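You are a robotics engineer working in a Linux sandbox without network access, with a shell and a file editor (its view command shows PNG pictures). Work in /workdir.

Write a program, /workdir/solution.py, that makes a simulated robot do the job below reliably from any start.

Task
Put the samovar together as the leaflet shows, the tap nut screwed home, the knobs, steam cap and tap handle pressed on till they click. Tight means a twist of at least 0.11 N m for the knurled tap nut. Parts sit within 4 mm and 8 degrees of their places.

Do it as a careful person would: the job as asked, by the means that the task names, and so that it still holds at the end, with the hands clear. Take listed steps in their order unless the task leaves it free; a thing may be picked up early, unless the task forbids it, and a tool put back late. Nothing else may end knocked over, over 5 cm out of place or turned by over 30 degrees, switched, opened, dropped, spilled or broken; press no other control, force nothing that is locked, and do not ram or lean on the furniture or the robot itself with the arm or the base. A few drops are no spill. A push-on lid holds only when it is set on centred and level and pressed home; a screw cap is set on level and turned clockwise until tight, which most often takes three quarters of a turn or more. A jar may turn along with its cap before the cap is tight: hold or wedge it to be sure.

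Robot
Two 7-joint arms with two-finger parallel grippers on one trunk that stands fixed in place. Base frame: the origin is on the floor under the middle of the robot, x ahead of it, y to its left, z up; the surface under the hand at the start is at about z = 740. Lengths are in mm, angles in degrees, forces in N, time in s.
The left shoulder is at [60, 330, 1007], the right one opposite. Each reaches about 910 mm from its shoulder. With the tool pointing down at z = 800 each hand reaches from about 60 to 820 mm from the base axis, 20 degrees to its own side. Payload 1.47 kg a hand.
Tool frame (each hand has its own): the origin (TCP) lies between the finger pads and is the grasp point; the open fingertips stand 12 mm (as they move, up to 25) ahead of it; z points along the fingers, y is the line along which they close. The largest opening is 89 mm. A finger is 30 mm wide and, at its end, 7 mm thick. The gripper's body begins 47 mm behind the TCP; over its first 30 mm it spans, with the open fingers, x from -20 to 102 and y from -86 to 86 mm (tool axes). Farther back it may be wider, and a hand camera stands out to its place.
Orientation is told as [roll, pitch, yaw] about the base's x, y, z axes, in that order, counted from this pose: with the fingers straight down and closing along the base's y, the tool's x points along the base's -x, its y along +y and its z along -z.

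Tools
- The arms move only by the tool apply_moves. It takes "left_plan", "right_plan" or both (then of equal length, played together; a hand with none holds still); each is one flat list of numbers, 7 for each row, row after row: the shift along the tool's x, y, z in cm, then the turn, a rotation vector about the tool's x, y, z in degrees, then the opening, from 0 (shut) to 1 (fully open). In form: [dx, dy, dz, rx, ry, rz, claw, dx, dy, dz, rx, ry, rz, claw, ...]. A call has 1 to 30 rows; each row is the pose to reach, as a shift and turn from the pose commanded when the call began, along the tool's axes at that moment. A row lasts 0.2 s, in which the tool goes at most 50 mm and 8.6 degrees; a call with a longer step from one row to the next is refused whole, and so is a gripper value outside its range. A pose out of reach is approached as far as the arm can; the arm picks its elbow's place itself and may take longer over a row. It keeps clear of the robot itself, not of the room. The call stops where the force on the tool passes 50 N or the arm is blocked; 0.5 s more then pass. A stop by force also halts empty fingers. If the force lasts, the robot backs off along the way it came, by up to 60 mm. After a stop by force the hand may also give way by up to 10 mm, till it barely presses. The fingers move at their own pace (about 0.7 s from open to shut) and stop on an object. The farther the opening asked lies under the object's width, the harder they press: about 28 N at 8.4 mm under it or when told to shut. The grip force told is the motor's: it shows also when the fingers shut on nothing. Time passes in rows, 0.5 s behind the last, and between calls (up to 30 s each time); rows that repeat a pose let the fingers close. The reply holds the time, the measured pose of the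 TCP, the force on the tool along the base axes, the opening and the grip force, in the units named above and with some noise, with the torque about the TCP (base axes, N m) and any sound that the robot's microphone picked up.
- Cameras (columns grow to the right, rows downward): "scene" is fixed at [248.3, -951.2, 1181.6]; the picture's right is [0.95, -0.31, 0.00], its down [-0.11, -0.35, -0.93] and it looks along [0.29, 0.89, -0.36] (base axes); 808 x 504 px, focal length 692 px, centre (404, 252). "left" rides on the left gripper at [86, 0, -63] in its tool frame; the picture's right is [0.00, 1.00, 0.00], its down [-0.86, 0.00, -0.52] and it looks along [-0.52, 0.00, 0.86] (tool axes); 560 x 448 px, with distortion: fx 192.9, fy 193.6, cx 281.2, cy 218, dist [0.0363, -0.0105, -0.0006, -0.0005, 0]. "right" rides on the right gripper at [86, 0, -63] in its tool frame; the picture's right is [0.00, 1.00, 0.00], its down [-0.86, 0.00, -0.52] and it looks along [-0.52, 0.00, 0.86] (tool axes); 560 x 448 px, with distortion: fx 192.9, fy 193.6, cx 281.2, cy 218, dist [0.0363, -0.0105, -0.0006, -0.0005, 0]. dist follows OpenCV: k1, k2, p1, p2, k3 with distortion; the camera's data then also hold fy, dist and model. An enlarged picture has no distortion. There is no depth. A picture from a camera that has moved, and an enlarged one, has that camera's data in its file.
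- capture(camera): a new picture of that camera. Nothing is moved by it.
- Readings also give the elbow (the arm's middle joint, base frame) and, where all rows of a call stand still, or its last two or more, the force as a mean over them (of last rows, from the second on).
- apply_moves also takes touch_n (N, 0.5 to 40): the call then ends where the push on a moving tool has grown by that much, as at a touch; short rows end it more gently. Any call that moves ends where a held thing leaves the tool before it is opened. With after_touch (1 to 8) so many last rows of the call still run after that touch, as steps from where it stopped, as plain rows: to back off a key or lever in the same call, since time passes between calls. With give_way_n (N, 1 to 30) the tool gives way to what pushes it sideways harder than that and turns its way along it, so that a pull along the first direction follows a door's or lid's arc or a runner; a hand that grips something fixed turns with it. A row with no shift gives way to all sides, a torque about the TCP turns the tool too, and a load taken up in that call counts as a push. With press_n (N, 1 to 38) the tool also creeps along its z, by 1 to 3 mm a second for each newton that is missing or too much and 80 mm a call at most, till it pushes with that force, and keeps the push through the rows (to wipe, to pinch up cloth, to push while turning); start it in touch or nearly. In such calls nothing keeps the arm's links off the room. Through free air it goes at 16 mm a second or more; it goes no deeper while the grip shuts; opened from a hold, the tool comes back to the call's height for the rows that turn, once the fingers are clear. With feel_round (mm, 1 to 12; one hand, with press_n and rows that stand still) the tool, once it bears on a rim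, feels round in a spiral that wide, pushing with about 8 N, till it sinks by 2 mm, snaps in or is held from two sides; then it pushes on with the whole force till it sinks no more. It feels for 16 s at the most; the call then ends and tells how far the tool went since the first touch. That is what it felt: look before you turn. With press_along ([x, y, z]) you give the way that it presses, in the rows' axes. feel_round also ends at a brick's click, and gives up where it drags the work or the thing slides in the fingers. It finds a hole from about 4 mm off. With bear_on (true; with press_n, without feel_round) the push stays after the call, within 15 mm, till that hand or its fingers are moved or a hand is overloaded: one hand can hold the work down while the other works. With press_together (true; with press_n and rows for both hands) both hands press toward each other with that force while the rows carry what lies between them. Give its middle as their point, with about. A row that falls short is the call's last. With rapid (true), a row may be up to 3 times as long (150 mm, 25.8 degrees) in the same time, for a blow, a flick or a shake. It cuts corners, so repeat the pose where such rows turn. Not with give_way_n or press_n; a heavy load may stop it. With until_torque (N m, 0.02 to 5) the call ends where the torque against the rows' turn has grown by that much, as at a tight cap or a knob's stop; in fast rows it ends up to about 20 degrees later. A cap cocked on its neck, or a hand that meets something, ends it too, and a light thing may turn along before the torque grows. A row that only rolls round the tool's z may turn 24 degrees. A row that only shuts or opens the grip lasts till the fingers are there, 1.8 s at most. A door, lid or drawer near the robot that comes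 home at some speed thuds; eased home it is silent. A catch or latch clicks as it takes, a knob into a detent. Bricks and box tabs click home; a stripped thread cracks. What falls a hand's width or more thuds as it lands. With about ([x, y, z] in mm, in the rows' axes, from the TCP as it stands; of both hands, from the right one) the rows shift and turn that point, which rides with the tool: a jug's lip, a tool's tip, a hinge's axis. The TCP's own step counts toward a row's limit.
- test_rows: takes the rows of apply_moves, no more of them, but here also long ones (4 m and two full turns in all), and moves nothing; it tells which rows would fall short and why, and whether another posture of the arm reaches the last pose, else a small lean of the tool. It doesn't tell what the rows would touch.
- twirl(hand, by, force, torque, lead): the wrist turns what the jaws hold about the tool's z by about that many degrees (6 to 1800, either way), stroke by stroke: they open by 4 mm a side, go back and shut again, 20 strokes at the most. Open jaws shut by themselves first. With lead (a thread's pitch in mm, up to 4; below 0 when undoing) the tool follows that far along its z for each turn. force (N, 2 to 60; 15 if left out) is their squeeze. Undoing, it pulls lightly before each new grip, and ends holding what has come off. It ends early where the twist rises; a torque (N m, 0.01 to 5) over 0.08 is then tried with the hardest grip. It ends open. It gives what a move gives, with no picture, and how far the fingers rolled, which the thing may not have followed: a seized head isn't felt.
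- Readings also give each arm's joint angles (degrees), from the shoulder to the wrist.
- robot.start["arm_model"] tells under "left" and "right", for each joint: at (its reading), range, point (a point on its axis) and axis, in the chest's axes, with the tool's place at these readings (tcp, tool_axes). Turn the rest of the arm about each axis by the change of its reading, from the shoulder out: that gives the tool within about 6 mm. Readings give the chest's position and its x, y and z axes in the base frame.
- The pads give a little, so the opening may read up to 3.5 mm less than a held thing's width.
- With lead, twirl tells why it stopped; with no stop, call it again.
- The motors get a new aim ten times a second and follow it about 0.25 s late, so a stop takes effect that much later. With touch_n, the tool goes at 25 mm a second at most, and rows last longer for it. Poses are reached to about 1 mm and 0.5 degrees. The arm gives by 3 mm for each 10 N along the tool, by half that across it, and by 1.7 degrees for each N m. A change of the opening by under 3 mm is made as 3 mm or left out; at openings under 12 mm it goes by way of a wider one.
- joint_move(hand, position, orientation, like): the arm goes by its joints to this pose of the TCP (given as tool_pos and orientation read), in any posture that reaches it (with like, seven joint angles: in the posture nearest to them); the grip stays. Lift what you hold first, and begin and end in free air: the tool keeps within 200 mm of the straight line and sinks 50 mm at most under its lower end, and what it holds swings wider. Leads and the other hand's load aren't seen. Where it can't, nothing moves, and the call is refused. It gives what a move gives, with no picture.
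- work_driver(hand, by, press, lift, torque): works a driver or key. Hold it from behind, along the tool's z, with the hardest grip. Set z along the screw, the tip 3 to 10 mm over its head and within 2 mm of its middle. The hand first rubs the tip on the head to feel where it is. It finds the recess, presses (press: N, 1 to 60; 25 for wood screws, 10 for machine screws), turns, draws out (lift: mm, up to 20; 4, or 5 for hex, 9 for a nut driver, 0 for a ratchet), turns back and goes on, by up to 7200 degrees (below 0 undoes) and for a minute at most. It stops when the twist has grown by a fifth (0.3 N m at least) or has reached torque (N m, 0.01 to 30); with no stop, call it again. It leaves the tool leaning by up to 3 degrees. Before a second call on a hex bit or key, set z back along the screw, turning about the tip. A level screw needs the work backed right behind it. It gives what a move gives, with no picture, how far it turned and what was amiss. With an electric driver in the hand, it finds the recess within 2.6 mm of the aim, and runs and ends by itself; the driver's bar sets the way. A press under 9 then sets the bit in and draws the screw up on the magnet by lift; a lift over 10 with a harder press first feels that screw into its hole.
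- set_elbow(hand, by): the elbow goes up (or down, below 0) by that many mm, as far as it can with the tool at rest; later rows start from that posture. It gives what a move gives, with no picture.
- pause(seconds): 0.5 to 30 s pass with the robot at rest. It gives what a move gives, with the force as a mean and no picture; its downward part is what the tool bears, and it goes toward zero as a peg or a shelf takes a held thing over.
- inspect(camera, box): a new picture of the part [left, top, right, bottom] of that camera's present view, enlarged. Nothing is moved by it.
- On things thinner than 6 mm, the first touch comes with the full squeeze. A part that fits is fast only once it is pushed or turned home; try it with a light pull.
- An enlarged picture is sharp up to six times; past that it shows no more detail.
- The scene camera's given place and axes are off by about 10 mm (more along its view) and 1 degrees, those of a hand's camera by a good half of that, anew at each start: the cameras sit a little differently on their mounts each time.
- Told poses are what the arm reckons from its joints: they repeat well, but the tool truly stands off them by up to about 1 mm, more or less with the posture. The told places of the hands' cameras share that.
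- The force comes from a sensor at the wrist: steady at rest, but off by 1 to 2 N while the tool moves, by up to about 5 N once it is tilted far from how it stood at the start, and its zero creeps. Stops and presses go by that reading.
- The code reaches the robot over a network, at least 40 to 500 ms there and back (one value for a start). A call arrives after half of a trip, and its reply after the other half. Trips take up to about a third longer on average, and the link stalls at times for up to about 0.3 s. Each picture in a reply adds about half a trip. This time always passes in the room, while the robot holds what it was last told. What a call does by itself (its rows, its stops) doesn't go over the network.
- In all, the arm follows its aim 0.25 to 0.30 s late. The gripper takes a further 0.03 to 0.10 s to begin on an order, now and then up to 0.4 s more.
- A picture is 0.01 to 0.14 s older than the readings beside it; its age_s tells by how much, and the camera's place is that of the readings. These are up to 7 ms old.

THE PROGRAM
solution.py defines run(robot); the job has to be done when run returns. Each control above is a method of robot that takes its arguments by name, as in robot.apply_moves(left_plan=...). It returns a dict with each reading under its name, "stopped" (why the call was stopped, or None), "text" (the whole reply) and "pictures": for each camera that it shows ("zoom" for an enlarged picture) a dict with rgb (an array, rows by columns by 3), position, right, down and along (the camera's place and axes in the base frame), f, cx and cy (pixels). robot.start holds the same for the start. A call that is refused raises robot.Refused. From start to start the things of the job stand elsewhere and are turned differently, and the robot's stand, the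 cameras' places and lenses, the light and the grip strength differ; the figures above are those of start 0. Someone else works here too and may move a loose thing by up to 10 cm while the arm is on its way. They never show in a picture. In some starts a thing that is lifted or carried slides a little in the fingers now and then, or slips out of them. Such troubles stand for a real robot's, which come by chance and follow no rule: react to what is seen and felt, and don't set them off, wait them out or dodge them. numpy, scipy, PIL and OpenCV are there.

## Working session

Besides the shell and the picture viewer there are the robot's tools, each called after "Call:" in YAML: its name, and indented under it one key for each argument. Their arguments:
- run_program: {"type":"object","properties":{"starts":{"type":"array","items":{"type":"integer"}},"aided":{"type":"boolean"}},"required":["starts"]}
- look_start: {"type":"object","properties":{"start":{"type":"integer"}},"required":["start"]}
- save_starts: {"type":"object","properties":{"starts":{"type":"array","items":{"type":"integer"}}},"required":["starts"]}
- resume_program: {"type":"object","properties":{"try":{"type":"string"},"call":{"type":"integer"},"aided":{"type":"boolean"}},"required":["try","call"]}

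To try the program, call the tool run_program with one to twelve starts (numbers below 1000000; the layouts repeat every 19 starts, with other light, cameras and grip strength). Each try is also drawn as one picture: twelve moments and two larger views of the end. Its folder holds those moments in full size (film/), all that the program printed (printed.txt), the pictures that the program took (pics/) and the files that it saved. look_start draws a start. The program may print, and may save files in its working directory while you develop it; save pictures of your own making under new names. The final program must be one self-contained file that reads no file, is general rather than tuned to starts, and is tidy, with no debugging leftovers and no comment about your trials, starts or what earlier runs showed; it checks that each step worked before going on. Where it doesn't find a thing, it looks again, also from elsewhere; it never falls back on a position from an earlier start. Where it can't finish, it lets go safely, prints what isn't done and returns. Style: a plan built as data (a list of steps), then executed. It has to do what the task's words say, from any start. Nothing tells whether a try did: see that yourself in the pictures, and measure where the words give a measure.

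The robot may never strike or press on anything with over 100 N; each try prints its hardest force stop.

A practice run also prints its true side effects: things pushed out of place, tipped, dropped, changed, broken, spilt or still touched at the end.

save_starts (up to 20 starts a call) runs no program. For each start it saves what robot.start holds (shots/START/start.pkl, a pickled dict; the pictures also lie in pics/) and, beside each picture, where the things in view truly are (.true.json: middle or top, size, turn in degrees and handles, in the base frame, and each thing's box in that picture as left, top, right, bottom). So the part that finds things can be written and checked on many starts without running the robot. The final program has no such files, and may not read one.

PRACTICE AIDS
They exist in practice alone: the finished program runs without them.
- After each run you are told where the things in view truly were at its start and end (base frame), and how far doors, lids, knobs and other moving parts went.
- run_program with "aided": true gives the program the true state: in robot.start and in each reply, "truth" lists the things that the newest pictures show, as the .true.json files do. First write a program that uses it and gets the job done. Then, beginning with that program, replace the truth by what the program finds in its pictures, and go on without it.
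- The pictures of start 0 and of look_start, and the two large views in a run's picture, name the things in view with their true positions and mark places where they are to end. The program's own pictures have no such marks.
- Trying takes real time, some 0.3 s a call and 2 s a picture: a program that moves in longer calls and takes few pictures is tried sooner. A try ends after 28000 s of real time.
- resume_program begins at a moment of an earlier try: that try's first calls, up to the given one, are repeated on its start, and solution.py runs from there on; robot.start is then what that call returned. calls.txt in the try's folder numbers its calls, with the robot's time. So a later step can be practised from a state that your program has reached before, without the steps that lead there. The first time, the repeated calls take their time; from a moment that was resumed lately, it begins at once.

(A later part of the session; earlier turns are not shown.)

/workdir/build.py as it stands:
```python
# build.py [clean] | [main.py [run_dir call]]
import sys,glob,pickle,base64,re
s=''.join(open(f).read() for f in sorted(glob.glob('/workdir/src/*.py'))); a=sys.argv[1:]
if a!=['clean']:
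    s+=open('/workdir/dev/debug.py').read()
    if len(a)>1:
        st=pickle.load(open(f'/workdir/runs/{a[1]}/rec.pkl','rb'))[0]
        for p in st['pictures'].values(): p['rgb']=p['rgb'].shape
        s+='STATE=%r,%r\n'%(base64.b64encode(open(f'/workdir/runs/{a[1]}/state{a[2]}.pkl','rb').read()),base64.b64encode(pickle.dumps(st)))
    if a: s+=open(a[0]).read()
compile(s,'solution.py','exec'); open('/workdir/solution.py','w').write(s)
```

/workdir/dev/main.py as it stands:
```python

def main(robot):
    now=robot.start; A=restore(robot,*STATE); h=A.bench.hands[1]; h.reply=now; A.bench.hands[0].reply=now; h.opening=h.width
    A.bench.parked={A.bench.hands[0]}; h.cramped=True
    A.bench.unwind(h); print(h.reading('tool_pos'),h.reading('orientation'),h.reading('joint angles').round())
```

```bash
cd /workdir; ls; wc -l src/*; python3 build.py clean; wc -l solution.py; awk 'length>120' solution.py | wc -l; python3 -m pyflakes solution.py 2>&1 | head
```

```text
build.py
dev
lg
m.py
pics
runs
shots
solution.py
src
src_v1
src_v10
src_v11
src_v2
src_v3
src_v4
src_v5
src_v6
src_v7
src_v8
src_v9
start0
t.py
t2.py
v
   275 src/a_geometry.py
    72 src/b_parts.py
   285 src/c_vision.py
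   212 src/d_search.py
   204 src/e_hand.py
    83 src/f_plan.py
   377 src/g_bench.py
   295 src/h_grasp.py
   480 src/i_job.py
  2283 total
2283 solution.py
0
python3.13: No module named pyflakes
```

```bash
cd /workdir; cat src/h_grasp*
```

```text
# ---------------------------------------------------------------- choosing a grasp

LARGEST_TURN, BACKED_OUT = 95.0, pose(-80 * EZ)
EASY, AWKWARD = 5.5, 8.0

# Choices, each led by its cost: how far the tool leans; how much wider the fingers open, how much higher they grip.
LEANS = ((0, 0), (2, 10), (3.6, 18), (5, 25), (6.4, 32))
TURNING_LEANS = ((0, 35), (0, 60), (0.5, 33), (0.5, 62), (0.5, 38), (0.5, 57), (1, 45), (1, 20))
PUSHING_LEANS = ((0, 0), (1, 15), (2, 30), (3, 45), (5, 58))
SQUEEZES = ((0, 20, 0), (1.2, 10, 0), (2.5, 14, 3), (4.5, 9, 3), (7, 5, 0), (9, 5, 3))


@dataclass
class Transfer:
    """A way to take a thing from a source to a goal.  grasp is the tool's pose in the thing's frame."""
    cost: float
    hand: Hand
    thing: Thing
    grasp: np.ndarray
    width: float
    opening: float
    source: np.ndarray
    goal: np.ndarray


class Surroundings:
    """What stands round a place, and what it costs a hand to come straight down there."""

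    def __init__(self, bench, thing, place, above=-np.inf):
        cloud = bench.cloud(thing)
        self.cloud = cloud[(np.linalg.norm(cloud[:, :2] - place[:2], axis=1) < 380) & (cloud[:, 2] > above)]
        self.floor, self.costs = bench.floor(place), {}

    def cost(self, hand, tool, opening, hover=20.0):
        key = hand, opening, tuple(np.rint(tool[:3].ravel() * 50))
        if key not in self.costs:
            strain = max(hand.strain(tool), hand.strain(shifted(tool, hover * EZ)))
            self.costs[key] = strain if strain == np.inf else strain + self.crowding(hand, tool, opening)
        return self.costs[key]

    def crowding(self, hand, tool, opening):
        wrist = local(tool, hand.wrist(tool))
        boxes = np.vstack([hand_boxes(opening), [[wrist - 50, wrist + 50]]])
        if tool[2, 2] < -0.45 and lowest(tool, boxes) > self.floor - 0.5:
            for margin, penalty in ((12.0, 0), (6.0, 0.7), (3.0, 2), (1.0, 5)):
                if needed_lift(tool, boxes, self.cloud, margin, 0.0) <= 0:
                    return penalty + angle_between(tool[:3, 2], -EZ) / 30 + 12 * abs(tool[2, 1])
        return np.inf


def lets_shut(tool, opening, width, cloud):
    """Whether none of the points lies where the pads pass as they shut."""
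    x, y, z = np.abs(local(tool, cloud) - (tip_ahead(width) - 19) * EZ).T
    return not np.any((x < 16) & (y > width / 2 + 1.5) & (y < opening / 2 + 2) & (z < 19.5))


def standing_grasps(thing, lean):
    """The ways to take an upright thing with the tool leaning so much: cost, grasp and width."""
    hold = HOLDS[thing.name]
    for pitch, azimuth in product(sorted({-lean, lean}), range(0, 360, 180 if hold.symmetry == 180 else ROUND)):
        rotation = turn(EZ, azimuth) @ turn(EY, pitch) @ FINGERS_DOWN
        rim = np.sign(pitch) * min(8.0, lean / 3) * (hold.high - hold.low < 13)
        tips = (hold.low + (14 - abs(rim)) * np.sin(np.radians(lean))) * EZ + rim * rotation[:, 0]
        yield 0.0, pose(tips - tip_ahead(hold.width) * rotation[:, 2], rotation), hold.width


def lying_grasps(thing, lean, goal, drop):
    """The ways to take a lying thing, as deep between the pads as floor and rails allow, here and at the goal.

    The goal is `drop` above the floor.  If it is high up, it is a seat, and the less exact ways cost more.
    """
    hold, (across, deep) = HOLDS[thing.name], (grid(14, 0.5) + [0, 14, 0]).T[:2]
    ways = list(hold.lying or [(0, (hold.low + hold.high) / 2, 0, hold.width, 0)])
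    if hold.symmetry == ROUND and thing.shape.height < FULL_OPENING - 10:
        ways += [(3, thing.shape.height / 2, beside, thing.shape.height, 90) for beside in (-2, 2, -11, 11)]
    ways = [way for way in ways if lean <= 18 or not way[0]]
    for (cost, along, beside, width, yaw), pitch, flip in product(ways, sorted({-lean, lean}), (0, 180)):
        level = thing.frame[:3, :3].T @ turn(EZ, heading(thing.frame[:3, 2]))
        rotation = level @ turn(EZ, yaw + flip) @ turn(EY, pitch) @ FINGERS_DOWN
        tips = along * EZ + np.c_[across, deep] @ rotation.T[[0, 2]]
        depth = np.minimum(np.minimum(15 - np.abs(across), deep), 7) - (np.abs(across) + deep) / 100
        depth[across * np.sign(beside) < abs(beside)] = 0
        for up, room in ((thing.frame[2, :3], -RAIL_Z * (thing.name == "grip")), (goal[2, :3], drop * (drop < 60))):
            depth[tips @ up - 15.5 * abs(up @ rotation[:, 0]) < (thing.shape.cloud @ up).min() + 0.6 - room] = 0
        grasp = pose(tips[depth.argmax()] - tip_ahead(width) * rotation[:, 2], rotation)
        if depth.max() > 1.5 and lets_shut(grasp, FULL_OPENING, width + 1, thing.shape.cloud):
            yield cost * (1.0 if drop < 60 else 2.2) + 3 * max(0.0, 2.5 - depth.max()), grasp, width


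def best_put(there, hand, grasp, width, goals, wrist, hover):
    """The cheapest of the goals for a hand with that grasp, and its cost."""
    costs = [there.cost(hand, goal @ grasp, min(width + 10, FULL_OPENING), hover) for goal in goals]
    costs = [cost if cost == np.inf else cost + abs(hand.wrist_angle(goal @ grasp) - wrist) / 150
             for cost, goal in zip(costs, goals)]
    return min(costs), goals[int(np.argmin(costs))]


def round_goal(bench, thing, goal):
    return Surroundings(bench, thing, thing.at(goal).centre, thing.at(goal).cloud[:, 2].min() + 4)


def plan_transfer(bench, thing, goals, hover=20.0, limit=np.inf):
    """The cheapest way to take the thing from where it is to one of the goals; None if all cost over the limit."""
    if HOLDS[thing.name].symmetry == ROUND and thing.lean > 20:
        thing.frame = thing.frame @ pose(rotation=turn(EZ, heading(thing.frame[2, :3]) - 90))
    goals = goals()
    if not goals:
        return None
    here, there = Surroundings(bench, thing, thing.centre), round_goal(bench, thing, goals[0])
    upright, best = thing.lean < 45, None
    turning = not upright and abs(thing.at(goals[0]).lean - thing.lean) > 30
    leans = TURNING_LEANS if turning else LEANS
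    drop = max(0.0, thing.at(goals[0]).cloud[:, 2].min() - there.floor)
    grasps = {lean: list(standing_grasps(thing, lean) if upright else lying_grasps(thing, lean, goals[0], drop))
              for _, lean in leans}
    for (squeeze, spare, higher), (slant, lean), hand in product(SQUEEZES, leans, bench.hands):
        for rank, grasp, width in () if turning and higher else grasps[lean]:
            rank += squeeze + slant + 0.5 * (hand in bench.parked)
            if rank < limit:
                grasp, opening = shifted(grasp, higher * thing.frame[2, :3]), min(width + spare, FULL_OPENING)
                cost = rank + here.cost(hand, thing.frame @ grasp, opening)
                if cost < limit and lets_shut(thing.frame @ grasp, opening, width, here.cloud):
                    wrist = hand.wrist_angle(thing.frame @ grasp)
                    put, goal = best_put(there, hand, grasp, width, goals, wrist, hover)
                    cost += put + abs(wrist - hand.wrist_angle(hand.tool)) / 300
                    if cost < limit:
                        best, limit = Transfer(cost, hand, thing, grasp, width, opening, thing.frame, goal), cost
    return best


def lies_wrong(thing, seat):
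    return abs(thing.lean - thing.at(seat).lean) > 45


def plan_advance(bench, thing, seat, hover, spots=4, limit=np.inf):
    """The transfer to the seat or, for a thing that lies, the one that stands it up on the tray; or None."""
    if not lies_wrong(thing, seat):
        return plan_transfer(bench, thing, lambda: seatings(thing, seat), hover, limit)
    best, frame, drop = None, thing.frame, np.clip(26 - thing.shape.height, 0, 10) * EZ
    tips_any_way = thing.lean > 165 and HOLDS[thing.name].symmetry == ROUND
    sources = restings(thing, bench.under(thing), thing.lean - 178)[::3] if tips_any_way else [frame]
    for spot, source in product([bench.under(thing), *bench.free_spots(thing, thing.centre)[:spots]], sources):
        thing.frame = source
        best = plan_transfer(bench, thing, lambda: bench.with_room(thing, restings(thing, spot + drop, LARGEST_TURN)),
                             limit=best.cost if best else limit) or best
    thing.frame = frame
    return best


def plan_detour(bench, thing, seat, hover, direct):
    """A move to a free spot from which the thing is got on more easily; else the direct transfer."""
    best, worst_leg = direct, direct.cost - 2.5 if direct else np.inf
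    alike = HOLDS[thing.name].symmetry == ROUND and not 20 < thing.lean < 170
    for spot in bench.free_spots(thing, (2 * thing.centre + seat[:3, 3]) / 3)[:14]:
        for turns in [slice(None)] if alike else [slice(k, k + 1) for k in range(0, 360 // ROUND, 2)]:
            first = worst_leg > EASY and plan_transfer(
                bench, thing, lambda: bench.with_room(thing, restings(thing, spot)[turns]), limit=worst_leg)
            if first:
                frame, thing.frame = thing.frame, first.goal
                second = plan_advance(bench, thing, seat, hover, spots=0, limit=worst_leg)
                thing.frame = frame
                if second:
                    best, worst_leg = first, max(first.cost, second.cost) - 0.5
    return best


def plan_aside(bench, thing, spots):
    """A move that puts the thing level on the first of the spots that it can be taken to, or None."""
    raised = 45 * (thing.lean < 45)
    for spot in spots:
        transfer = plan_transfer(bench, thing, lambda: bench.with_room(thing, restings(thing, spot, raised)))
        if transfer:
            return transfer
    return None


def plan_clearing(bench, thing):
    """A move that takes a close neighbour away from the thing, or None."""
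    def gap(other):
        return np.linalg.norm((other.cloud - thing.centre)[:, :2], axis=1).min() - other.shape.height / 2

    for other in sorted(bench.known(thing, bench.fittings), key=gap):
        spots = bench.free_spots(other, other.centre) if gap(other) < 80 and not other.seated else ()
        transfer = plan_aside(bench, other, [spot for spot in spots if np.linalg.norm(spot - thing.centre) > 180])
        if transfer:
            return transfer
    return None


def backs_out(tool, cloud, margin):
    """Whether the shut hand can come and go along its own axis without meeting the cloud."""
    upright = pose(rotation=FINGERS_DOWN)
    return needed_lift(upright, hand_boxes(0.0), carry(upright @ inverse(tool), cloud), margin, 0.0) <= 0


def tips_behind(thing, point, way, rotation):
    """The pose in which the shut fingertips stand just off the ground, behind that point of the thing."""
    corner, cloud = tip_ahead(0.0) * EZ - np.clip(4 * rotation[2], -1, 1) * [15.5, 6.5, 0], thing.cloud[::2]
    tool = pose(np.r_[point[:2], cloud[:, 2].min() + 2.5] - rotation @ corner, rotation)
    while not backs_out(tool, cloud, 3.0):
        tool = shifted(tool, -3 * way)
    return tool


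def ways_out(bench, thing, cloud):
    """The shifts that a thing can be pushed by without meeting the cloud; those that give it most room first."""
    bottom, top = thing.cloud[:, 2].min(), thing.cloud[:, 2].max()
    in_the_way = KDTree(cloud[(cloud[:, 2] > bottom + 2) & (cloud[:, 2] < top + 3), :2])

    def gap(shift):
        return in_the_way.query((thing.cloud[::3] + shift)[:, :2])[0].min()

    def room(shift):
        apart = np.linalg.norm((cloud - thing.centre - shift)[:, :2], axis=1)
        return (apart - 0.7 * np.clip(cloud[:, 2] - bottom, 0, 100)).min()

    shifts, least = [], min(4.0, gap(0) - 0.5)
    for rotation in yaws(180, ROUND)[1:]:
        free = list(takewhile(lambda shift: gap(shift) > least, np.outer(range(5, 85, 5), rotation[0])))
        shifts += [shift for shift in free[3:] if bench.on_table(thing.centre + 2 * shift)][-1:]
    return sorted(shifts, key=room, reverse=True)


def push_cost(here, hand, start, shift):
    """What it costs the shut hand to come in along its axis, push by that shift and back out."""
    tools = [shifted(start, share * shift) for share in np.linspace(0, 1, 5)]
    if hand.strain(start) == np.inf or not all(backs_out(tool, here.cloud, 2.0) for tool in tools):
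        return np.inf
    tight = not backs_out(shifted(start, 6 * EZ), here.cloud, 6.0)
    return 3 * tight + max(hand.strain(tool) + here.cost(hand, tool @ BACKED_OUT, 0.0) for tool in tools[::2])


def plan_push(bench, thing):
    """A hand, its pose behind the thing, and the shift by which it can push the thing into the open; or None."""
    here, points = Surroundings(bench, thing, thing.centre), [(0, thing.centre)]
    if 45 < thing.lean < 135 and thing.shape.height > 30:
        points += [(2, carry(thing.frame, end * thing.shape.height * EZ)) for end in (0.1, 0.9)]
    for shift in ways_out(bench, thing, here.cloud):
        best, limit = None, np.inf
        for (off, point), (slant, lean), azimuth, spin in product(points, PUSHING_LEANS, range(0, 360, 30),
                                                                  range(0, 360, 90)):
            rotation = turn(EZ, heading(shift) + azimuth) @ turn(EY, lean) @ turn(EZ, spin) @ FINGERS_DOWN
            rank = off + slant + abs(rotation[:, 0] @ unit(shift))
            if rank < limit:
                start = tips_behind(thing, point, unit(shift), rotation)
                for hand in bench.hands if lowest(start, hand_boxes(0.0)) > thing.cloud[:, 2].min() else ():
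                    cost = rank + push_cost(here, hand, start, shift)
                    if cost < limit:
                        best, limit = (hand, start, shift), cost
        if best:
            return best
    return None


def like(thing, frame):
    """The frame; for a round thing, spun about its axis to be as like the thing's own as can be."""
    if HOLDS[thing.name].symmetry != ROUND:
        return frame
    return pose(frame[:3, 3], swing(thing.frame[:3, 2], frame[:3, 2]) @ thing.frame[:3, :3])


def seatings(thing, seat):
    """All poses in which the thing fills that seat."""
    flips = [pose()] + [thing.shape.end_for_end] * (thing.name == "grip")
    return [seat @ flip @ pose(rotation=turn(EZ, angle))
            for flip in flips for angle in range(0, 360, HOLDS[thing.name].symmetry)]


def restings(thing, spot, raised=0.0):
    """Poses of the thing on a spot, turned all round, with its axis raised by up to that many degrees."""
    axis = unit(np.cross(thing.frame[:3, 2], EZ)) if thing.lean < 179 else thing.frame[:3, 0]
    tipped = thing.at(turned(thing.frame, thing.centre, turn(axis, min(raised, thing.lean))))
    frame = shifted(tipped.frame, spot - np.r_[tipped.centre[:2], tipped.cloud[:, 2].min()])
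    return [turned(frame, spot, turn(EZ, yaw)) for yaw in range(0, 360, ROUND)]


def plan_work(bench, thing, height, opening, sweep=0):
    """A hand, and its pose with the fingertips at that height on a seated part, free to turn clockwise."""
    tips = carry(thing.frame, height * EZ)
    there, best = Surroundings(bench, thing, tips, tips[2]), (np.inf, None, None)
    for (rank, lean), hand, side in product(LEANS, bench.hands, (-1, 1)):
        for azimuth in range(0, 360, 10) if rank < best[0] else ():
            slant = turn(EY, side * lean) @ FINGERS_DOWN
            grasp = pose(6 * np.sin(np.radians(lean)) * EZ - tip_ahead(opening) * slant[:, 2], slant)
            tools = [pose(tips, bench.body.frame[:3, :3] @ turn(EZ, azimuth - angle)) @ grasp
                     for angle in range(0, sweep + 1, 10)]
            cost = (rank + np.mean([there.cost(hand, tool, opening) for tool in tools]) + 2 * (hand in bench.parked)
                    + abs(hand.wrist_angle(tools[0]) - hand.wrist_angle(hand.tool)) / (300 + 10 * sweep))
            if cost < best[0]:
                best = cost, hand, tools[0]
    if best[1] is None:
        raise Trouble(f"no hand can work on the {thing.name}")
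    return best[1:]
```

```bash
cd /workdir; cat src/b_parts.py; cat src/i_job.py
```

```text
# ---------------------------------------------------------------- the parts

BRASS, COPPER, BLACK, PALE = range(4)

# Places on the body, whose tap points along its -y, and on the lid, whose vent does too.
RING_AT = np.array([0.0, -143.0, 0.0])
TAP_AT = np.array([0.0, -118.3, 0.0])
FORK_X, FORK_Y, FORK_Z = 104.5, 27.0, 130.0
PIN_X, VENT_Y, BOSS_Z = 52.0, -50.0, 13.0


def chain(points, radius, colour):
    return [rod(a, b, radius, colour) for a, b in zip(points, points[1:])]


def fork(side, y):
    return [rod((side * 68, y, 124.2), (side * 112, y, 124.2), 2.8, BRASS),
            *[rod((side * x, y, 127), (side * x, y, 137), 1.9, BRASS) for x in (FORK_X - 5.8, FORK_X + 5.8)]]


def stud(at, boss, radius, top):
    return Lathe([(0, 9), (boss, 9), (boss, BOSS_Z), (radius, BOSS_Z), (radius, top - 1.2),
                  (radius - 1, top), (0, top)], BRASS, at)


SHAPES = {
    "body": Shape(
        Lathe([(0, 5), (46, 5), (46, 11), (27, 21), (27, 36.4), (44.9, 44.7), (60.5, 60.9), (68.1, 74.9),
               (71.7, 93.8), (71.6, 111), (70.5, 126), (66.2, 150), (63, 150), (68.5, 110), (66, 80),
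               (57, 62), (47, 52), (26, 52), (26, 59), (24, 59), (22, 55), (22, 52), (0, 52)],
              BRASS, crease=40.0),
        Lathe([(0, 43.5), (4.4, 43.5), (5.4, 57.6), (10, 62), (10, 88), (8, 88), (7, 87), (7, 66), (0, 66)],
              BRASS, TAP_AT),
        Lathe([(22.8, 4), (25.2, 4), (25.2, 7.2), (23, 7.2)], BRASS, RING_AT),
        rod((0, -66, 73.5), (0, -110, 73.5), 6, BRASS),
        *[rod((0, y, 0), (0, y, 4), radius, BRASS, drawn=False) for y, radius in ((0, 70), (-80, 55), (-141, 44))],
        *[lathe for side, y in product((-1, 1), (-FORK_Y, FORK_Y)) for lathe in fork(side, y)]),
    "drip bowl": Shape(Lathe([(0, 0), (21.5, 0), (22, 5), (27.9, 13.7), (29, 27), (27, 27), (26.3, 14.7),
                              (20, 5), (0, 5)], COPPER, crease=35.0)),
    "tap cone": Shape(Lathe([(0, 0), (5, 0), (6.5, 1.5), (6.5, 22), (5, 22), (5, 45), (4, 46), (0, 46)], PALE)),
    "tap nut": Shape(Lathe([(10.5, 0), (13.5, 0), (13.5, 12), (5.5, 12), (5.5, 9), (10.5, 9)], BRASS)),
    "tap handle": Shape(Lathe([(0, 11), (5.2, 11), (5.2, 0), (8.5, 0), (8.5, 16), (0, 16)], BRASS),
                        torus((0, 0, 27), EY, 12.9, 2.85, BRASS)),
    "grip": Shape(Lathe([(0, 9), (6.6, 9), (8.9, 13), (8.9, 49), (6.6, 53), (0, 53)], COPPER, crease=50.0),
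                  rod((0, 0, 0), (0, 0, 9), 2.7, PALE), rod((0, 0, 53), (0, 0, 62), 2.7, PALE)),
    "fire tube": Shape(Lathe([(18.5, 0), (21, 0), (21, 140), (18.5, 140), (18.5, 78), (14.4, 78), (14.4, 75),
                              (18.5, 75)], COPPER)),
    "basket": Shape(Lathe([(0, 0), (17.5, 0), (17.5, 35), (15.5, 35), (15.5, 3), (3, 3), (3, 62), (6.4, 64),
                           (6.4, 74), (4.4, 76), (0, 76)], BLACK)),
    "lid": Shape(Lathe([(22, 0), (62, 0), (62, 5), (68, 5), (68, 8.7), (26, 16), (26, 30), (22, 30)], BRASS),
                 stud((-PIN_X, 0, 0), 7, 3, 23), stud((PIN_X, 0, 0), 7, 3, 23), stud((0, VENT_Y, 0), 9, 5.4, 21)),
    "steam cap": Shape(Lathe([(0, 9), (5.7, 9), (5.7, 0), (8.5, 0), (8.5, 10), (5, 14), (0, 14)], COPPER)),
    "knob": Shape(Lathe([(0, 11), (3, 11), (3, 0), (7, 0), (7, 5.5), (10, 11), (10, 18), (6, 22), (0, 22)], BLACK)),
    "crown": Shape(Lathe([(22, 0), (25, 0), (25, 17.5), (36, 28), (36, 39.5), (38, 42), (35.5, 42), (33, 32),
                          (22, 32), (22, 17), (17, 14), (17, 10), (22, 10)], BRASS)),
    "teapot": Shape(
        Lathe([(0, 0), (30, 0), (30, 6), (40, 15.8), (43.7, 28), (42.2, 39.4), (35.4, 51.9), (27, 59),
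               (27, 70), (23.5, 70), (23.5, 58), (40, 28), (0, 4)], PALE, crease=50.0),
        *chain([(40, 0, 21), (56, 0, 32), (62, 0, 50), (70, 0, 61)], 5.0, PALE),
        *chain([(-34, 0, 51), (-57, 0, 53), (-68, 0, 40), (-62, 0, 23), (-38, 0, 14)], 4.3, PALE)),
    "strainer": Shape(Lathe([(0, 0), (19.2, 0), (22.5, 36), (26.5, 36), (26.5, 45), (22, 45), (20.4, 44), (18, 3),
                             (0, 3)], PALE, crease=40.0)),
    "teapot lid": Shape(Lathe([(0, 0), (19.3, 0), (19.3, 6), (26, 6), (26, 8.7), (5, 15.2), (8.3, 22),
                               (8.2, 26.3), (4.5, 30), (0, 30)], PALE, crease=60.0)),
}

# The tray of the small parts has a round nest and two pairs of rails.
FITTINGS_AT, RAIL_Z = (-95.0, -25.0, TRAY_FLOOR), 3.6
FITTINGS = Shape(Lathe([(7, 0), (12, 0), (12, 8), (7, 8)], PALE),
                 *[rod((-14, y, 2), (14, y, 2), 1.6, PALE) for y in (57.5, 72.5, 112.5, 127.5)])


# ---------------------------------------------------------------- doing the steps

ATTEMPTS = 12
PLACED_MM, PLACED_DEGREES, STRAIGHT_DEGREES = 3.4, 6.5, 2.8
CENTRED_MM = (2.5, 2.9, PLACED_MM, PLACED_MM)
PECKS = (0.7, 1.6, 2.8)
THREAD_PITCH, STROKE, MOST_STROKES, TIGHT = 2.0, 100, 22, 0.16
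CLICK_FORCE, SMALL_PART_N, LARGE_PART_N = 42.0, 2.0, 4.0


class Assembly:
    def __init__(self, robot):
        self.bench = Bench(robot)
        self.troubles = (Trouble, robot.Refused)

    def persist(self, action, *arguments):
        """Do the action; after a trouble, get clear and begin it anew."""
        for attempt in range(ATTEMPTS):
            try:
                if attempt:
                    self.get_clear()
                return action(*arguments)
            except self.troubles as trouble:
                reason = str(trouble)
                print(f"Trouble: {reason}")
        raise Trouble(reason)

    def get_clear(self):
        """Lift the working hand, put by what it holds, and see whether the samovar has moved."""
        bench = self.bench
        for hand in bench.hands:
            start = hand.tool
            if hand not in bench.parked and (hand.creep(20.0, 6.0) or hand.caught):
                hand.move(start, touch_n=8.0, pace=0.1, rest=0)
                if hand.held:
                    hand.held.astray, hand.held = True, None
                hand.open_to(hand.width + 15)
                hand.play([hand.tool] * 6, give_way_n=3.0)
                hand.creep(60.0, 6.0)
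            if hand.cramped:
                bench.unwind(hand)
            if hand.held:
                self.put_by(hand)
        if bench.body in bench.known():
            bench.find_body()

    def prepare(self):
        bench = self.bench
        for hand in bench.hands:
            self.persist(bench.survey, hand)
        self.persist(bench.find_body)
        for thing in bench.things:
            if thing.frame is None:
                with suppress(Trouble):
                    bench.look_for(thing)

    def do(self, step):
        thing = self.persist(self.place, step)
        self.bench.forget_mishaps()
        for work in step.then:
            self.persist(getattr(self, work), step, thing)

    def withdraw(self):
        for hand in self.bench.hands:
            with suppress(Trouble):
                if hand.held:
                    self.persist(self.put_by, hand)
                self.persist(self.bench.park, hand)

    # -------- where a part belongs

    def seat_of(self, step):
        return self.bench.seated(step.on).frame @ step.seat

    def aim(self, step, thing, height):
        """The pose at that height over the seat that is nearest to how the part is turned now."""
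        goal = max(seatings(thing, self.seat_of(step)), key=lambda frame: (frame * thing.frame)[:3, :3].sum())
        return shifted(like(thing, goal), height * EZ)

    def headroom(self, step, thing):
        """How high over its seat the part has to come in, to be clear of the body's rim as well."""
        bottom = thing.at(self.seat_of(step)).cloud[:, 2].min()
        return max(step.hover, self.bench.body.cloud[:, 2].max() + 10 - bottom)

    def proud(self, step, thing):
        """How far the part stands above where it should come to rest."""
        return (thing.centre - thing.at(self.aim(step, thing, step.loose)).centre)[2]

    def sits(self, step, thing):
        goal = thing.at(self.aim(step, thing, step.loose))
        return (np.linalg.norm(thing.centre - goal.centre) < PLACED_MM
                and np.linalg.norm(difference(thing.frame, goal.frame)[3:]) < PLACED_DEGREES)

    # -------- from the tray to the seat

    def place(self, step):
        thing = self.part_for(step)
        if not self.sits(step, thing):
            transfer = self.way_for(step, thing)
            hand = transfer.hand
            self.pick(transfer)
            self.bring(step, hand, transfer.goal)
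            self.set_in(step, hand)
            if not hand.clicks and self.proud(step, thing) < -1.5 and not hand.creep(-7.0, 2.0):
                raise Trouble(f"no seat is felt under the {thing.name}")
            self.let_go(hand)
            if not hand.clicks:
                self.check(step, thing, hand)
        thing.frame, thing.seated, thing.astray = self.seat_of(step), True, False
        return thing

    def part_for(self, step):
        """A loose part of the step's kind; one that was lost over its seat may have dropped into it."""
        bench, seat = self.bench, self.seat_of(step)
        loose = [thing for thing in bench.things if thing.name == step.part and not thing.seated]
        for thing in loose:
            if thing.astray and np.linalg.norm((thing.frame - seat)[:2, 3]) < 40:
                self.study_seat(step, thing, bench.nearest_hand(thing.centre))
            if thing not in bench.known():
                bench.look_for(thing)
        return min(loose, key=lambda thing: np.linalg.norm(thing.centre - seat[:3, 3]))

    def study_seat(self, step, thing, hand):
        """Whether the part is seen in or by its seat; what seems to be sunk into the seat is the bare seat."""
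        thing.frame = seat = self.aim(step, thing, step.loose)
        seen = self.bench.study(thing, hand)
        sunk = self.proud(step, thing) < -3 and np.linalg.norm((thing.frame - seat)[:2, 3]) < PLACED_MM
        thing.astray = sunk or not seen
        self.bench.doubtful = [thing.at(seat).cloud] if thing.astray else []
        return not thing.astray

    def way_for(self, step, thing):
        """A way to take the part to its seat; first it is stood up, or things are rearranged, if need be."""
        bench, seat, headroom = self.bench, self.seat_of(step), self.headroom(step, thing)
        if lies_wrong(thing, seat) and not bench.confirm(thing, thing.frame):
            bench.look_for(thing)
        transfer = bench.perched(thing) and plan_aside(bench, thing, bench.free_spots(thing, thing.centre)[:4])
        if transfer:
            self.pick(transfer)
            self.put_down(transfer.hand, transfer.goal)
        for _ in range(6):
            transfer = plan_advance(bench, thing, seat, headroom)
            if transfer is None or transfer.cost > AWKWARD:
                transfer = plan_detour(bench, thing, seat, headroom, transfer) or plan_clearing(bench, thing)
            if transfer is None:
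                push = plan_push(bench, thing)
                if push is None:
                    break
                self.push(thing, *push)
            elif transfer.thing is thing and self.sits(step, thing.at(shifted(transfer.goal, step.loose * EZ))):
                return transfer
            else:
                self.pick(transfer)
                self.put_down(transfer.hand, transfer.goal)
        bench.forget_mishaps()
        thing.astray = True
        raise Trouble(f"no hand can take the {thing.name} to its place")

    def push(self, thing, hand, tool, shift):
        """Push the thing gently along with the shut fingertips, and see where that has left it."""
        bench = self.bench
        bench.travel(hand, tool @ BACKED_OUT, opening=0.0)
        if hand.move(tool, touch_n=5.0, pace=0.2) or hand.move(shifted(tool, shift), touch_n=4.0, pace=0.1):
            hand.shunned.append(tool)
        pushed = shifted(thing.frame, np.clip((hand.tool - tool)[:3, 3] @ shift / (shift @ shift), 0, 1) * shift)
        back = shifted(hand.tool, -2 * unit(shift))
        hand.move(back, back @ BACKED_OUT, pace=0.2)
        if not bench.confirm(thing, pushed):
            bench.look_for(thing)

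    def pick(self, transfer):
        """Look at the thing once more from just over it, take it, and feel that it alone comes up."""
        bench, hand, thing = self.bench, transfer.hand, transfer.thing
        thing.frame, tool = like(thing.at(transfer.source), thing.frame), transfer.source @ transfer.grasp
        clear = thing.cloud[:, 2].max() + 14 - lowest(tool, hand_boxes(transfer.opening))
        bench.travel(hand, shifted(tool, clear * EZ), 15.0, transfer.opening)
        seen, doubt = thing.at(thing.frame), 3.0 if tool[2, 2] < -0.9 else 0.7
        spread = [doubt, doubt, 0.05, 0.1, 0.1, 3.0] if thing.lean < 2.5 else [doubt, doubt, 0.3, 1.0, 1.0, 3.0]
        if settle(seen, [hand.look_at(thing.cloud, 14.0)], spread, bench.known(thing), half=2 * doubt) < FOUND:
            thing.astray = True
            raise Trouble(f"the {thing.name} is no longer where it was")
        tool = like(thing, seen.frame) @ inverse(thing.frame) @ tool
        thing.frame = like(thing, seen.frame)
        hand.move(shifted(tool, (clear - 8) * EZ), tool, touch_n=8.0, rest=1)
        if hand.tool[2, 3] > tool[2, 3] + 3:
            bench.bumps.append(carry(hand.tool, [(0, side * (hand.width / 2 + 5), tip_ahead(hand.width))
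                                                 for side in (-1, 1)]))
            thing.astray = True
            raise Trouble(f"something is in the fingers' way at the {thing.name}")
        empty = hand.force[2]
        hand.open_to(0)
        hold = inverse(hand.tool) @ thing.frame
        seen = thing.at(hand.tool @ shifted(hold, -carry(hold, thing.shape.centre)[1] * EY))
        view = hand.look_at(seen.cloud)
        least = FAINT if abs(hand.width - transfer.width + 0.5) < 1.5 else GLIMPSED
        taken = (max(0.6 * transfer.width, transfer.width - 4.5) < hand.width < transfer.width + 2.5
                 and settle(seen, [view], spread, bench.known(thing), half=doubt) > least)
        if taken:
            hand.rise(15)
        if not taken or empty - hand.force[2] > (LARGE_PART_N if thing.name in LARGE_PARTS else SMALL_PART_N):
            hand.move(view.tool, pace=0.1)
            hand.open_to(transfer.opening)
            hand.shunned.append(tool)
            thing.astray = True
            raise Trouble(f"the fingers missed the {thing.name}, or took more than that")
        hand.held, hand.source, hand.gap = thing, thing.at(thing.frame), view.opening
        hand.hold = inverse(view.tool) @ like(thing, seen.frame)
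        hand.follow_load()
        if hand.width < transfer.width - 3.5:
            raise Trouble(f"the fingers have a poor hold on the {thing.name}")

    def follow_slide(self, hand, view):
        """Take note if the view shows that the held part has slid between the pads or, failing that, swung as well."""
        thing, others, across = hand.held, self.bench.known(hand.held), view.tool[:3, 1]
        down = unit(across * across[2] - EZ)
        pads = pose(carry(view.tool, (tip_ahead(hand.width) - 8) * EZ), np.c_[np.cross(across, down), across, down])
        still = thing.at(view.tool @ hand.hold)
        lowered = shifted(still.frame, 6 * down)
        fit([still], [view], [0.2] * 6, others, reaches=(0.7, 0.4))
        best = likeness(still, [view], others) or 1.0
        for angle, looked_for_below in ((0, 1.0), (12, CERTAIN), (32, GLIMPSED)):
            if best < looked_for_below:
                slid, spread = thing.at(lowered), [0.3, 0.1, 4.0, 0.2, 4.0 if angle else 0.5, 0.5]
                score = settle(slid, [view], spread, others, half=14.0, axes=(down,), turns=yaws(angle, 4, across),
                               pivot=pads)
                if score > max(GLIMPSED, best + 0.09) and np.linalg.norm(slid.cloud - still.cloud, axis=1).mean() > 1:
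                    best, hand.hold = score, inverse(view.tool) @ like(still, slid.frame)
        thing.frame = hand.tool @ hand.hold

    def see_base(self, step, view):
        """Bring the samovar's place up to date by the thing that the part goes on; tells whether it is seen."""
        return self.bench.see_seated(self.bench.seated(step.on), [view], {"body": 4, "lid": 10}.get(step.on, 0))

    def bring(self, step, hand, goal):
        """Carry the held part over the samovar, and once that is seen, down to where the camera sees the seat."""
        bench, thing, base = self.bench, hand.held, self.bench.seated(step.on)
        over = self.aim(step, thing.at(goal), step.hover) @ inverse(hand.hold)
        side = min((-1, 1), key=lambda side: np.linalg.norm(over[:3, 3] + side * over[:3, 1] - hand.shoulder))
        over = shifted(inverse(base.frame) @ over @ pose(side * step.aside * EY), step.slide)
        depth = self.headroom(step, thing) - step.hover
        bench.travel(hand, shifted(base.frame @ over, depth * EZ))
        seen = depth > 0 and bench.see_samovar([hand.look_at(bench.body.cloud)])
        if seen:
            hand.go(base.frame @ over, touch_n=8.0)
        if seen or depth == 0:
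            rim = carry(base.frame, base.shape.lathes[0].corners(20.0))
            seen |= self.see_base(step, hand.look_at(rim) if step.aside else self.look_ahead(step, hand))
        if not seen:
            hand.shunned.append(hand.tool)
            raise Trouble(f"the place of the {thing.name} is not to be seen")

    def look_ahead(self, step, hand):
        """A view of the held part and of its seat."""
        thing = hand.held
        view = hand.look_at(np.vstack([thing.cloud, thing.at(self.aim(step, thing, 0)).cloud]),
                            40.0 if thing.name == "fire tube" else 8.0)
        self.follow_slide(hand, view)
        return view

    def line_up(self, step, hand):
        """Bring the held part over its seat, looking again after each move."""
        thing = hand.held
        for _ in range(3):
            if np.abs(difference(self.aim(step, thing, step.hover), thing.frame)).max() < 3.0:
                return
            hand.go(self.aim(step, thing, step.hover) @ inverse(hand.hold), pace=0.4)
            view = self.look_ahead(step, hand)
            if not step.aside:
                self.see_base(step, view)

    def lower(self, step, hand, force, aside, hop=0.0):
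        """Lower the held part gently, a little aside and after a hop; tells whether it got down to its seat."""
        thing = hand.held
        tools = [shifted(self.aim(step, thing, step.loose + height), aside) @ inverse(hand.hold)
                 for height in (self.proud(step, thing) + hop, -3.0)]
        force = force if self.proud(step, thing) < step.guides else 2.5
        hand.move(*[shifted(hand.tool, hop * EZ)] * (hop > 0), *tools, touch_n=force, pace=0.06, rest=0)
        return hand.clicks or self.proud(step, thing) < step.slack

    def set_in(self, step, hand):
        """Lower the held part into its seat; where it catches, try in wider and wider rings round it."""
        thing = hand.held
        for radius in PECKS:
            self.line_up(step, hand)
            if self.lower(step, hand, 3.0, 0.0) or self.lower(step, hand, 8.0, 0.0):
                return
            self.look_ahead(step, hand)
            for angle in (0, 180, 60, 240, 120, 300):
                if self.lower(step, hand, 5.0, radius * turn(EZ, angle)[:, 0], hop=2.5):
                    return
        slide = self.bench.seated(step.on).frame[:3, :3] @ step.slide
        over = self.aim(step, thing, step.hover) @ inverse(hand.hold)
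        hand.go(over, shifted(over, slide), pace=0.3)
        raise Trouble(f"the {thing.name} does not go into its place")

    def let_go(self, hand):
        hand.held = None
        hand.open_to(hand.width + 11)
        hand.rise(30)

    def check(self, step, thing, hand):
        """Look whether the part that was felt to rest in its seat is there; in doubt, from all sides."""
        bench, seat = self.bench, self.aim(step, thing, step.loose)
        thing.frame = seat
        view = hand.look_at(thing.cloud, 12.0)
        score = settle(thing, [view], [2, 2, 0.3, 1, 1, 3], bench.known(thing), half=3.0,
                       turns=yaws(10 * (HOLDS[thing.name].symmetry == 360), 1))
        if score > FOUND and self.sits(step, thing):
            return
        thing.frame = seat
        bench.find_body()
        seat = self.aim(step, thing, step.loose)
        if not self.study_seat(step, thing, hand) and not bench.search_round(thing, (thing.centre, 200)):
            thing.frame = seat
            if score < GLIMPSED:
                raise Trouble(f"the {thing.name} is not seen in its place")
        if not self.sits(step, thing):
            raise Trouble(f"the {thing.name} does not sit in its place")

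    # -------- onto the tray

    def put_down(self, hand, goal):
        bench, thing = self.bench, hand.held
        try:
            bench.travel(hand, shifted(goal, 15 * EZ) @ inverse(hand.hold))
        except Trouble:
            bench.bumps.append(thing.at(goal).centre + grid(40, 10))
            raise
        self.follow_slide(hand, hand.look_at(thing.cloud))
        hand.creep(bench.floor(thing.centre) - thing.cloud[:, 2].min() - 4.0, 2.5)
        self.let_go(hand)
        if thing.lean < 15:
            thing.frame = restings(thing, np.r_[thing.frame[:2, 3], bench.floor(thing.centre)], 15)[0]
        if not bench.study(thing, hand):
            bench.look_for(thing)

    def put_by(self, hand):
        """Put what the hand holds down where and how it was found, or else near there."""
        bench, thing, source = self.bench, hand.held, hand.source
        spots = [bench.under(source)] * int(source.cloud[:, 2].min() < TABLE_Z + 10)
        for spot in spots + bench.free_spots(thing, source.centre):
            goals = restings(source, spot, 45 * (source.lean < 45))
            goals = bench.with_room(thing, goals) or goals[:1]
            cost, goal = best_put(round_goal(bench, thing, goals[0]), hand, inverse(hand.hold), hand.width, goals,
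                                  hand.wrist_angle(source.frame @ inverse(hand.hold)), 20.0)
            if cost < np.inf:
                self.put_down(hand, goal)
                return
        bench.forget_mishaps()
        raise Trouble(f"there is no room to put the {thing.name} down")

    # -------- fastening

    def click(self, step, thing):
        """Press on the part with the shut fingertips, harder and harder, till it is heard to click.

        One that has failed to click is looked at and placed anew.
        """
        bench, thing = self.bench, thing if thing.seated else self.place(step)
        if not any(hand.clicks for hand in bench.hands):
            hand, tool = plan_work(bench, thing, thing.shape.height, 0.0)
            bench.travel(hand, shifted(tool, 12 * EZ), opening=0.0)
            rest = hand.force
            for _ in range(14 if hand.creep(-22.0, 3.0) else 0):
                push = hand.force - rest
                if hand.clicks or np.linalg.norm(push) > CLICK_FORCE:
                    break
                sink = np.clip((CLICK_FORCE + 2 - np.linalg.norm(push)) * 0.3, 1.0, 5.0)
                if hand.move(shifted(hand.tool, [*(0.15 * push[:2]), -sink]), pace=0.06):
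                    break
            hand.rise(50)
        if not any(hand.clicks for hand in bench.hands):
            thing.seated, thing.astray = False, True
            raise Trouble(f"the {thing.name} has not clicked")
        for hand in bench.hands:
            hand.clicks = 0

    def screw(self, step, thing):
        """Turn the nut clockwise, stroke by stroke, till the wrist feels that it is tight."""
        bench, width = self.bench, HOLDS[thing.name].width
        hand, tool = plan_work(bench, thing, HOLDS[thing.name].low, width + 10, STROKE)
        grasp = inverse(thing.frame) @ tool

        def at(angle, ahead=0.0):
            return thing.frame @ pose(max(step.loose - thing.sunk - ahead, 0.0) * EZ, turn(EZ, -angle)) @ grasp

        bench.travel(hand, at(0), opening=width + 10)
        for _ in range(MOST_STROKES):
            rest = hand.twist(thing.centre)
            hand.open_to(0)
            if abs(hand.width - width) > 3.0:
                hand.open_to(width + 10)
                raise Trouble(f"the fingers missed the {thing.name}")
            hand.move(*[at(angle, 1.5) for angle in range(5, STROKE + 1, 5)], until_torque=0.09)
            angle = -difference(hand.tool, tool)[5]
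            thing.sunk += THREAD_PITCH * angle / 360
            bench.move_stack(bench.body, pose((hand.tool - at(angle))[:3, 3] * [1, 1, 0]))
            tight = angle < STROKE - 4 or hand.twist(thing.centre) - rest > 0.06
            hand.open_to(width + 10)
            hand.go(*map(at, np.linspace(angle, 0, int(angle / 7.5) + 2)[1:]))
            if np.linalg.norm((hand.tool - at(0))[:2, 3]) > 1.2:
                hand.go(at(0))
            if tight and self.tighten(hand, [at(angle) for angle in range(4, 64, 4)], thing.centre):
                hand.rise(45)
                return
        raise Trouble(f"the {thing.name} does not get tight")

    def tighten(self, hand, tools, axis):
        """Turn on in small steps; tells whether the twist held at more than is asked for."""
        start, opening, rest, twists = hand.tool, hand.opening, hand.twist(axis), [0.0]
        hand.open_to(0)
        for tool in tools:
            hand.move(tool)
            twists.append(hand.twist(axis) - rest)
            if min(twists[-2:]) > TIGHT or len(twists) > 3 and max(twists[-3:]) < 0.06:
                break
        hand.open_to(opening)
        if np.mean(twists[-2:]) > TIGHT or len(twists) > len(tools) and np.mean(twists[-8:]) > 0.12:
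            return True
        hand.go(start)
        return False

    # -------- within the play of the seats

    def adjust(self, thing, motion):
        """Take hold of a seated thing, and move it a little with all that sits on it."""
        bench, hold = self.bench, HOLDS[thing.name]
        hand, tool = plan_work(bench, thing, hold.low + 2, hold.width + 10)
        bench.travel(hand, tool, opening=hold.width + 10)
        hand.open_to(0)
        hand.move(motion @ hand.tool, pace=0.3)
        bench.move_stack(thing, motion)
        hand.open_to(hold.width + 10)
        hand.rise(55)

    def straighten(self, step, _):
        """Turn the thing that the part went on back, if the work on it has turned it in its seat."""
        bench, base = self.bench, self.bench.seated(step.on)
        its_step = next(earlier for earlier in PLAN if earlier.part == step.on)
        for _ in range(3):
            hand = bench.working_hand()
            bench.visit(hand, base.centre, 230, np.clip(hand.wrist_angle(hand.tool), -110, 110))
            if not self.see_base(step, hand.look_at(base.cloud)):
                break
            angle = difference(self.seat_of(its_step), base.frame)[5]
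            if abs(angle) < STRAIGHT_DEGREES:
                return
            self.adjust(base, turned(pose(), base.centre, turn(EZ, angle)))
        raise Trouble(f"the {base.name} is not seen to sit straight")

    def centre(self, _, top):
        """Shift the teapot, if the play of all the seats adds up to put it or the top off the body's axis."""
        bench, pot = self.bench, self.bench.seated("teapot")
        for allowed in CENTRED_MM:
            hand = bench.nearest_hand(pot.centre)
            views = [hand.look_at(np.vstack([bench.body.cloud, top.cloud]))
                     for _ in bench.round_trip(hand, pot.centre, 220)]
            seen = [thing.at(thing.frame) for thing in (bench.body, pot, top)]
            others = seen + [bench.seated("lid")]
            if np.mean([settle(thing, views, [2, 2, 0.3, 0.01, 0.01, 1], others) for thing in seen]) < FOUND:
                break
            offsets = np.array([(thing.frame - seen[0].frame)[:3, 3] for thing in seen[1:]]) * [1, 1, 0]
            if np.linalg.norm(offsets, axis=1).max() < allowed:
                return
            bench.move_stack(pot, seen[1].frame @ inverse(pot.frame))
            self.adjust(pot, pose(-offsets.mean(0)))
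        raise Trouble(f"the {pot.name} is not seen to sit in the middle")


def run(robot):
    assembly, remaining = Assembly(robot), list(PLAN)
    try:
        assembly.prepare()
        while remaining:
            assembly.do(remaining[0])
            remaining.pop(0)
        print("The samovar is put together.")
    except Exception as trouble:
        print(f"Given up: {trouble}.  Not done: {', '.join(step.part for step in remaining)}.")
    assembly.withdraw()
```

```bash
cd /workdir; ls runs | tail -30; grep -h -i "handle" runs/03[2-6]*/printed.txt | grep -i -E "open" | head -60; cat dev/plantest.py | head -60
```

```text
033_start208
033_start211
033_start224
033_start228
033_start232
034_start224
034_start228
034_start232
034_start236
034_start237
034_start238
034_start239
034_start240
034_start241
034_start242
034_start243
034_start244
035_start240
036_start164
036_start165
036_start166
036_start167
036_start168
036_start169
036_start170
036_start171
036_start173
036_start174
036_start176
036_start236
exec(open('/workdir/dev/dv.py').read())
class R: Refused=ValueError
def world(s):
    R.start=pickle.load(open(f'/workdir/shots/{s}/start.pkl','rb')); A=Assembly(R); b=A.bench; T={}
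    for f in glob.glob(f'/workdir/shots/{s}/pics/*.true.json'):
        for q in json.load(open(f))['things']: T[q['name'],tuple(q['centre'])]=q
    rails=[q['centre'] for q in T.values() if 'grip' in q['name'] and q['centre'][2]>753.5]
    xs=[q['centre'] for q in T.values() if TN.get(q['name']) not in LARGE_PARTS+('body',None)]
    rails=rails or [np.median(xs,0)+[-95,95,0]]; r=rails[0]; y=min((r[1]-95,r[1]-40),key=lambda y:abs(y-(np.max(xs,0)[1]+np.min(xs,0)[1])/2)) if len(rails)<2 else min(p[1] for p in rails)-40
    b.trays=[pose((r[0]+95,y+610,740)),pose((r[0]+95,y,740))]; b.fittings.frame=b.trays[1]@pose(FITTINGS_AT)
    for tray in b.trays:
        g=carry(tray,grid(200,4)); b.fixtures.append(g[np.abs(beyond_tray(tray,g)+3)<3]+8*EZ)
    for q in T.values():
        if q['name'] not in TN: continue
        t=next(t for t in b.things if t.name==TN[q['name']] and t.frame is None)
        Rm=turn(EZ,q['yaw'])@turn(EX,90 if t.name=='grip' else q['tilt'])
        t.frame=pose(q['centre'],Rm)@pose(-(t.shape.centre if t.name!='body' else np.array([0,-54,75]))); b.ground(t)
    for t in b.things:
        if t.frame is None:
            if t.name!='steam cap': print('  (no truth for',t.name,')')
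            t.frame=pose((0,0,0)); t.frame=pose(b.free_spots(t,b.trays[t.name not in LARGE_PARTS][:3,3])[0])
    return A
Hand.creep=lambda *a:True
def d(tool): return '%.0f'%(angle_between(tool[:3,2],-EZ)*np.sign(tool[2,0]+1e-9))
if __name__=='__main__':
  for s in sys.argv[1:]:
    A=world(s); b=A.bench; out=[]; t0=time.time()
    def pick(tr):
        thing=tr.thing; tr.hand.held=thing; b.parked={h for h in b.hands if h is not tr.hand}
        if tr.cost>6.5: out.append(f'{thing.name}:{tr.hand.side[0]}{tr.cost:.0f}({d(thing.frame@tr.grasp)},{d(tr.goal@tr.grasp)})')
    def put(hand,goal):
        t=hand.held; out.append('>%.0f'%np.linalg.norm(t.frame[:2,3]-goal[:2,3])); t.frame=goal; hand.held=None
        if t.lean<15: t.frame=restings(t,np.r_[t.frame[:2,3],b.floor(t.centre)],15)[0]
    def bring(step,hand,goal): hand.held.frame=goal; hand.held=None
    def work(step,thing):
        h,tool=plan_work(b,thing,*((3,37,STROKE) if 'screw' in step.then else (thing.shape.height,0.)))
        if d(tool) not in('0','-0'): out.append(f'{step.then[0]} {thing.name}:{h.side[0]}({d(tool)})')
    A.pick,A.put_down,A.bring,A.click,A.screw=pick,put,bring,work,work
    A.straighten=A.set_in=A.let_go=A.check=A.get_clear=lambda *a:None; b.study=lambda *a:True; ATTEMPTS=1
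    try:
        for st in PLAN: A.do(st)
    except Trouble as e: out.append('FAIL '+str(e))
    print(s,'%.0fs'%(time.time()-t0),b.body.frame[:2,3].round(),round(heading(-b.body.frame[:3,1])),' '.join(out),flush=True)
```

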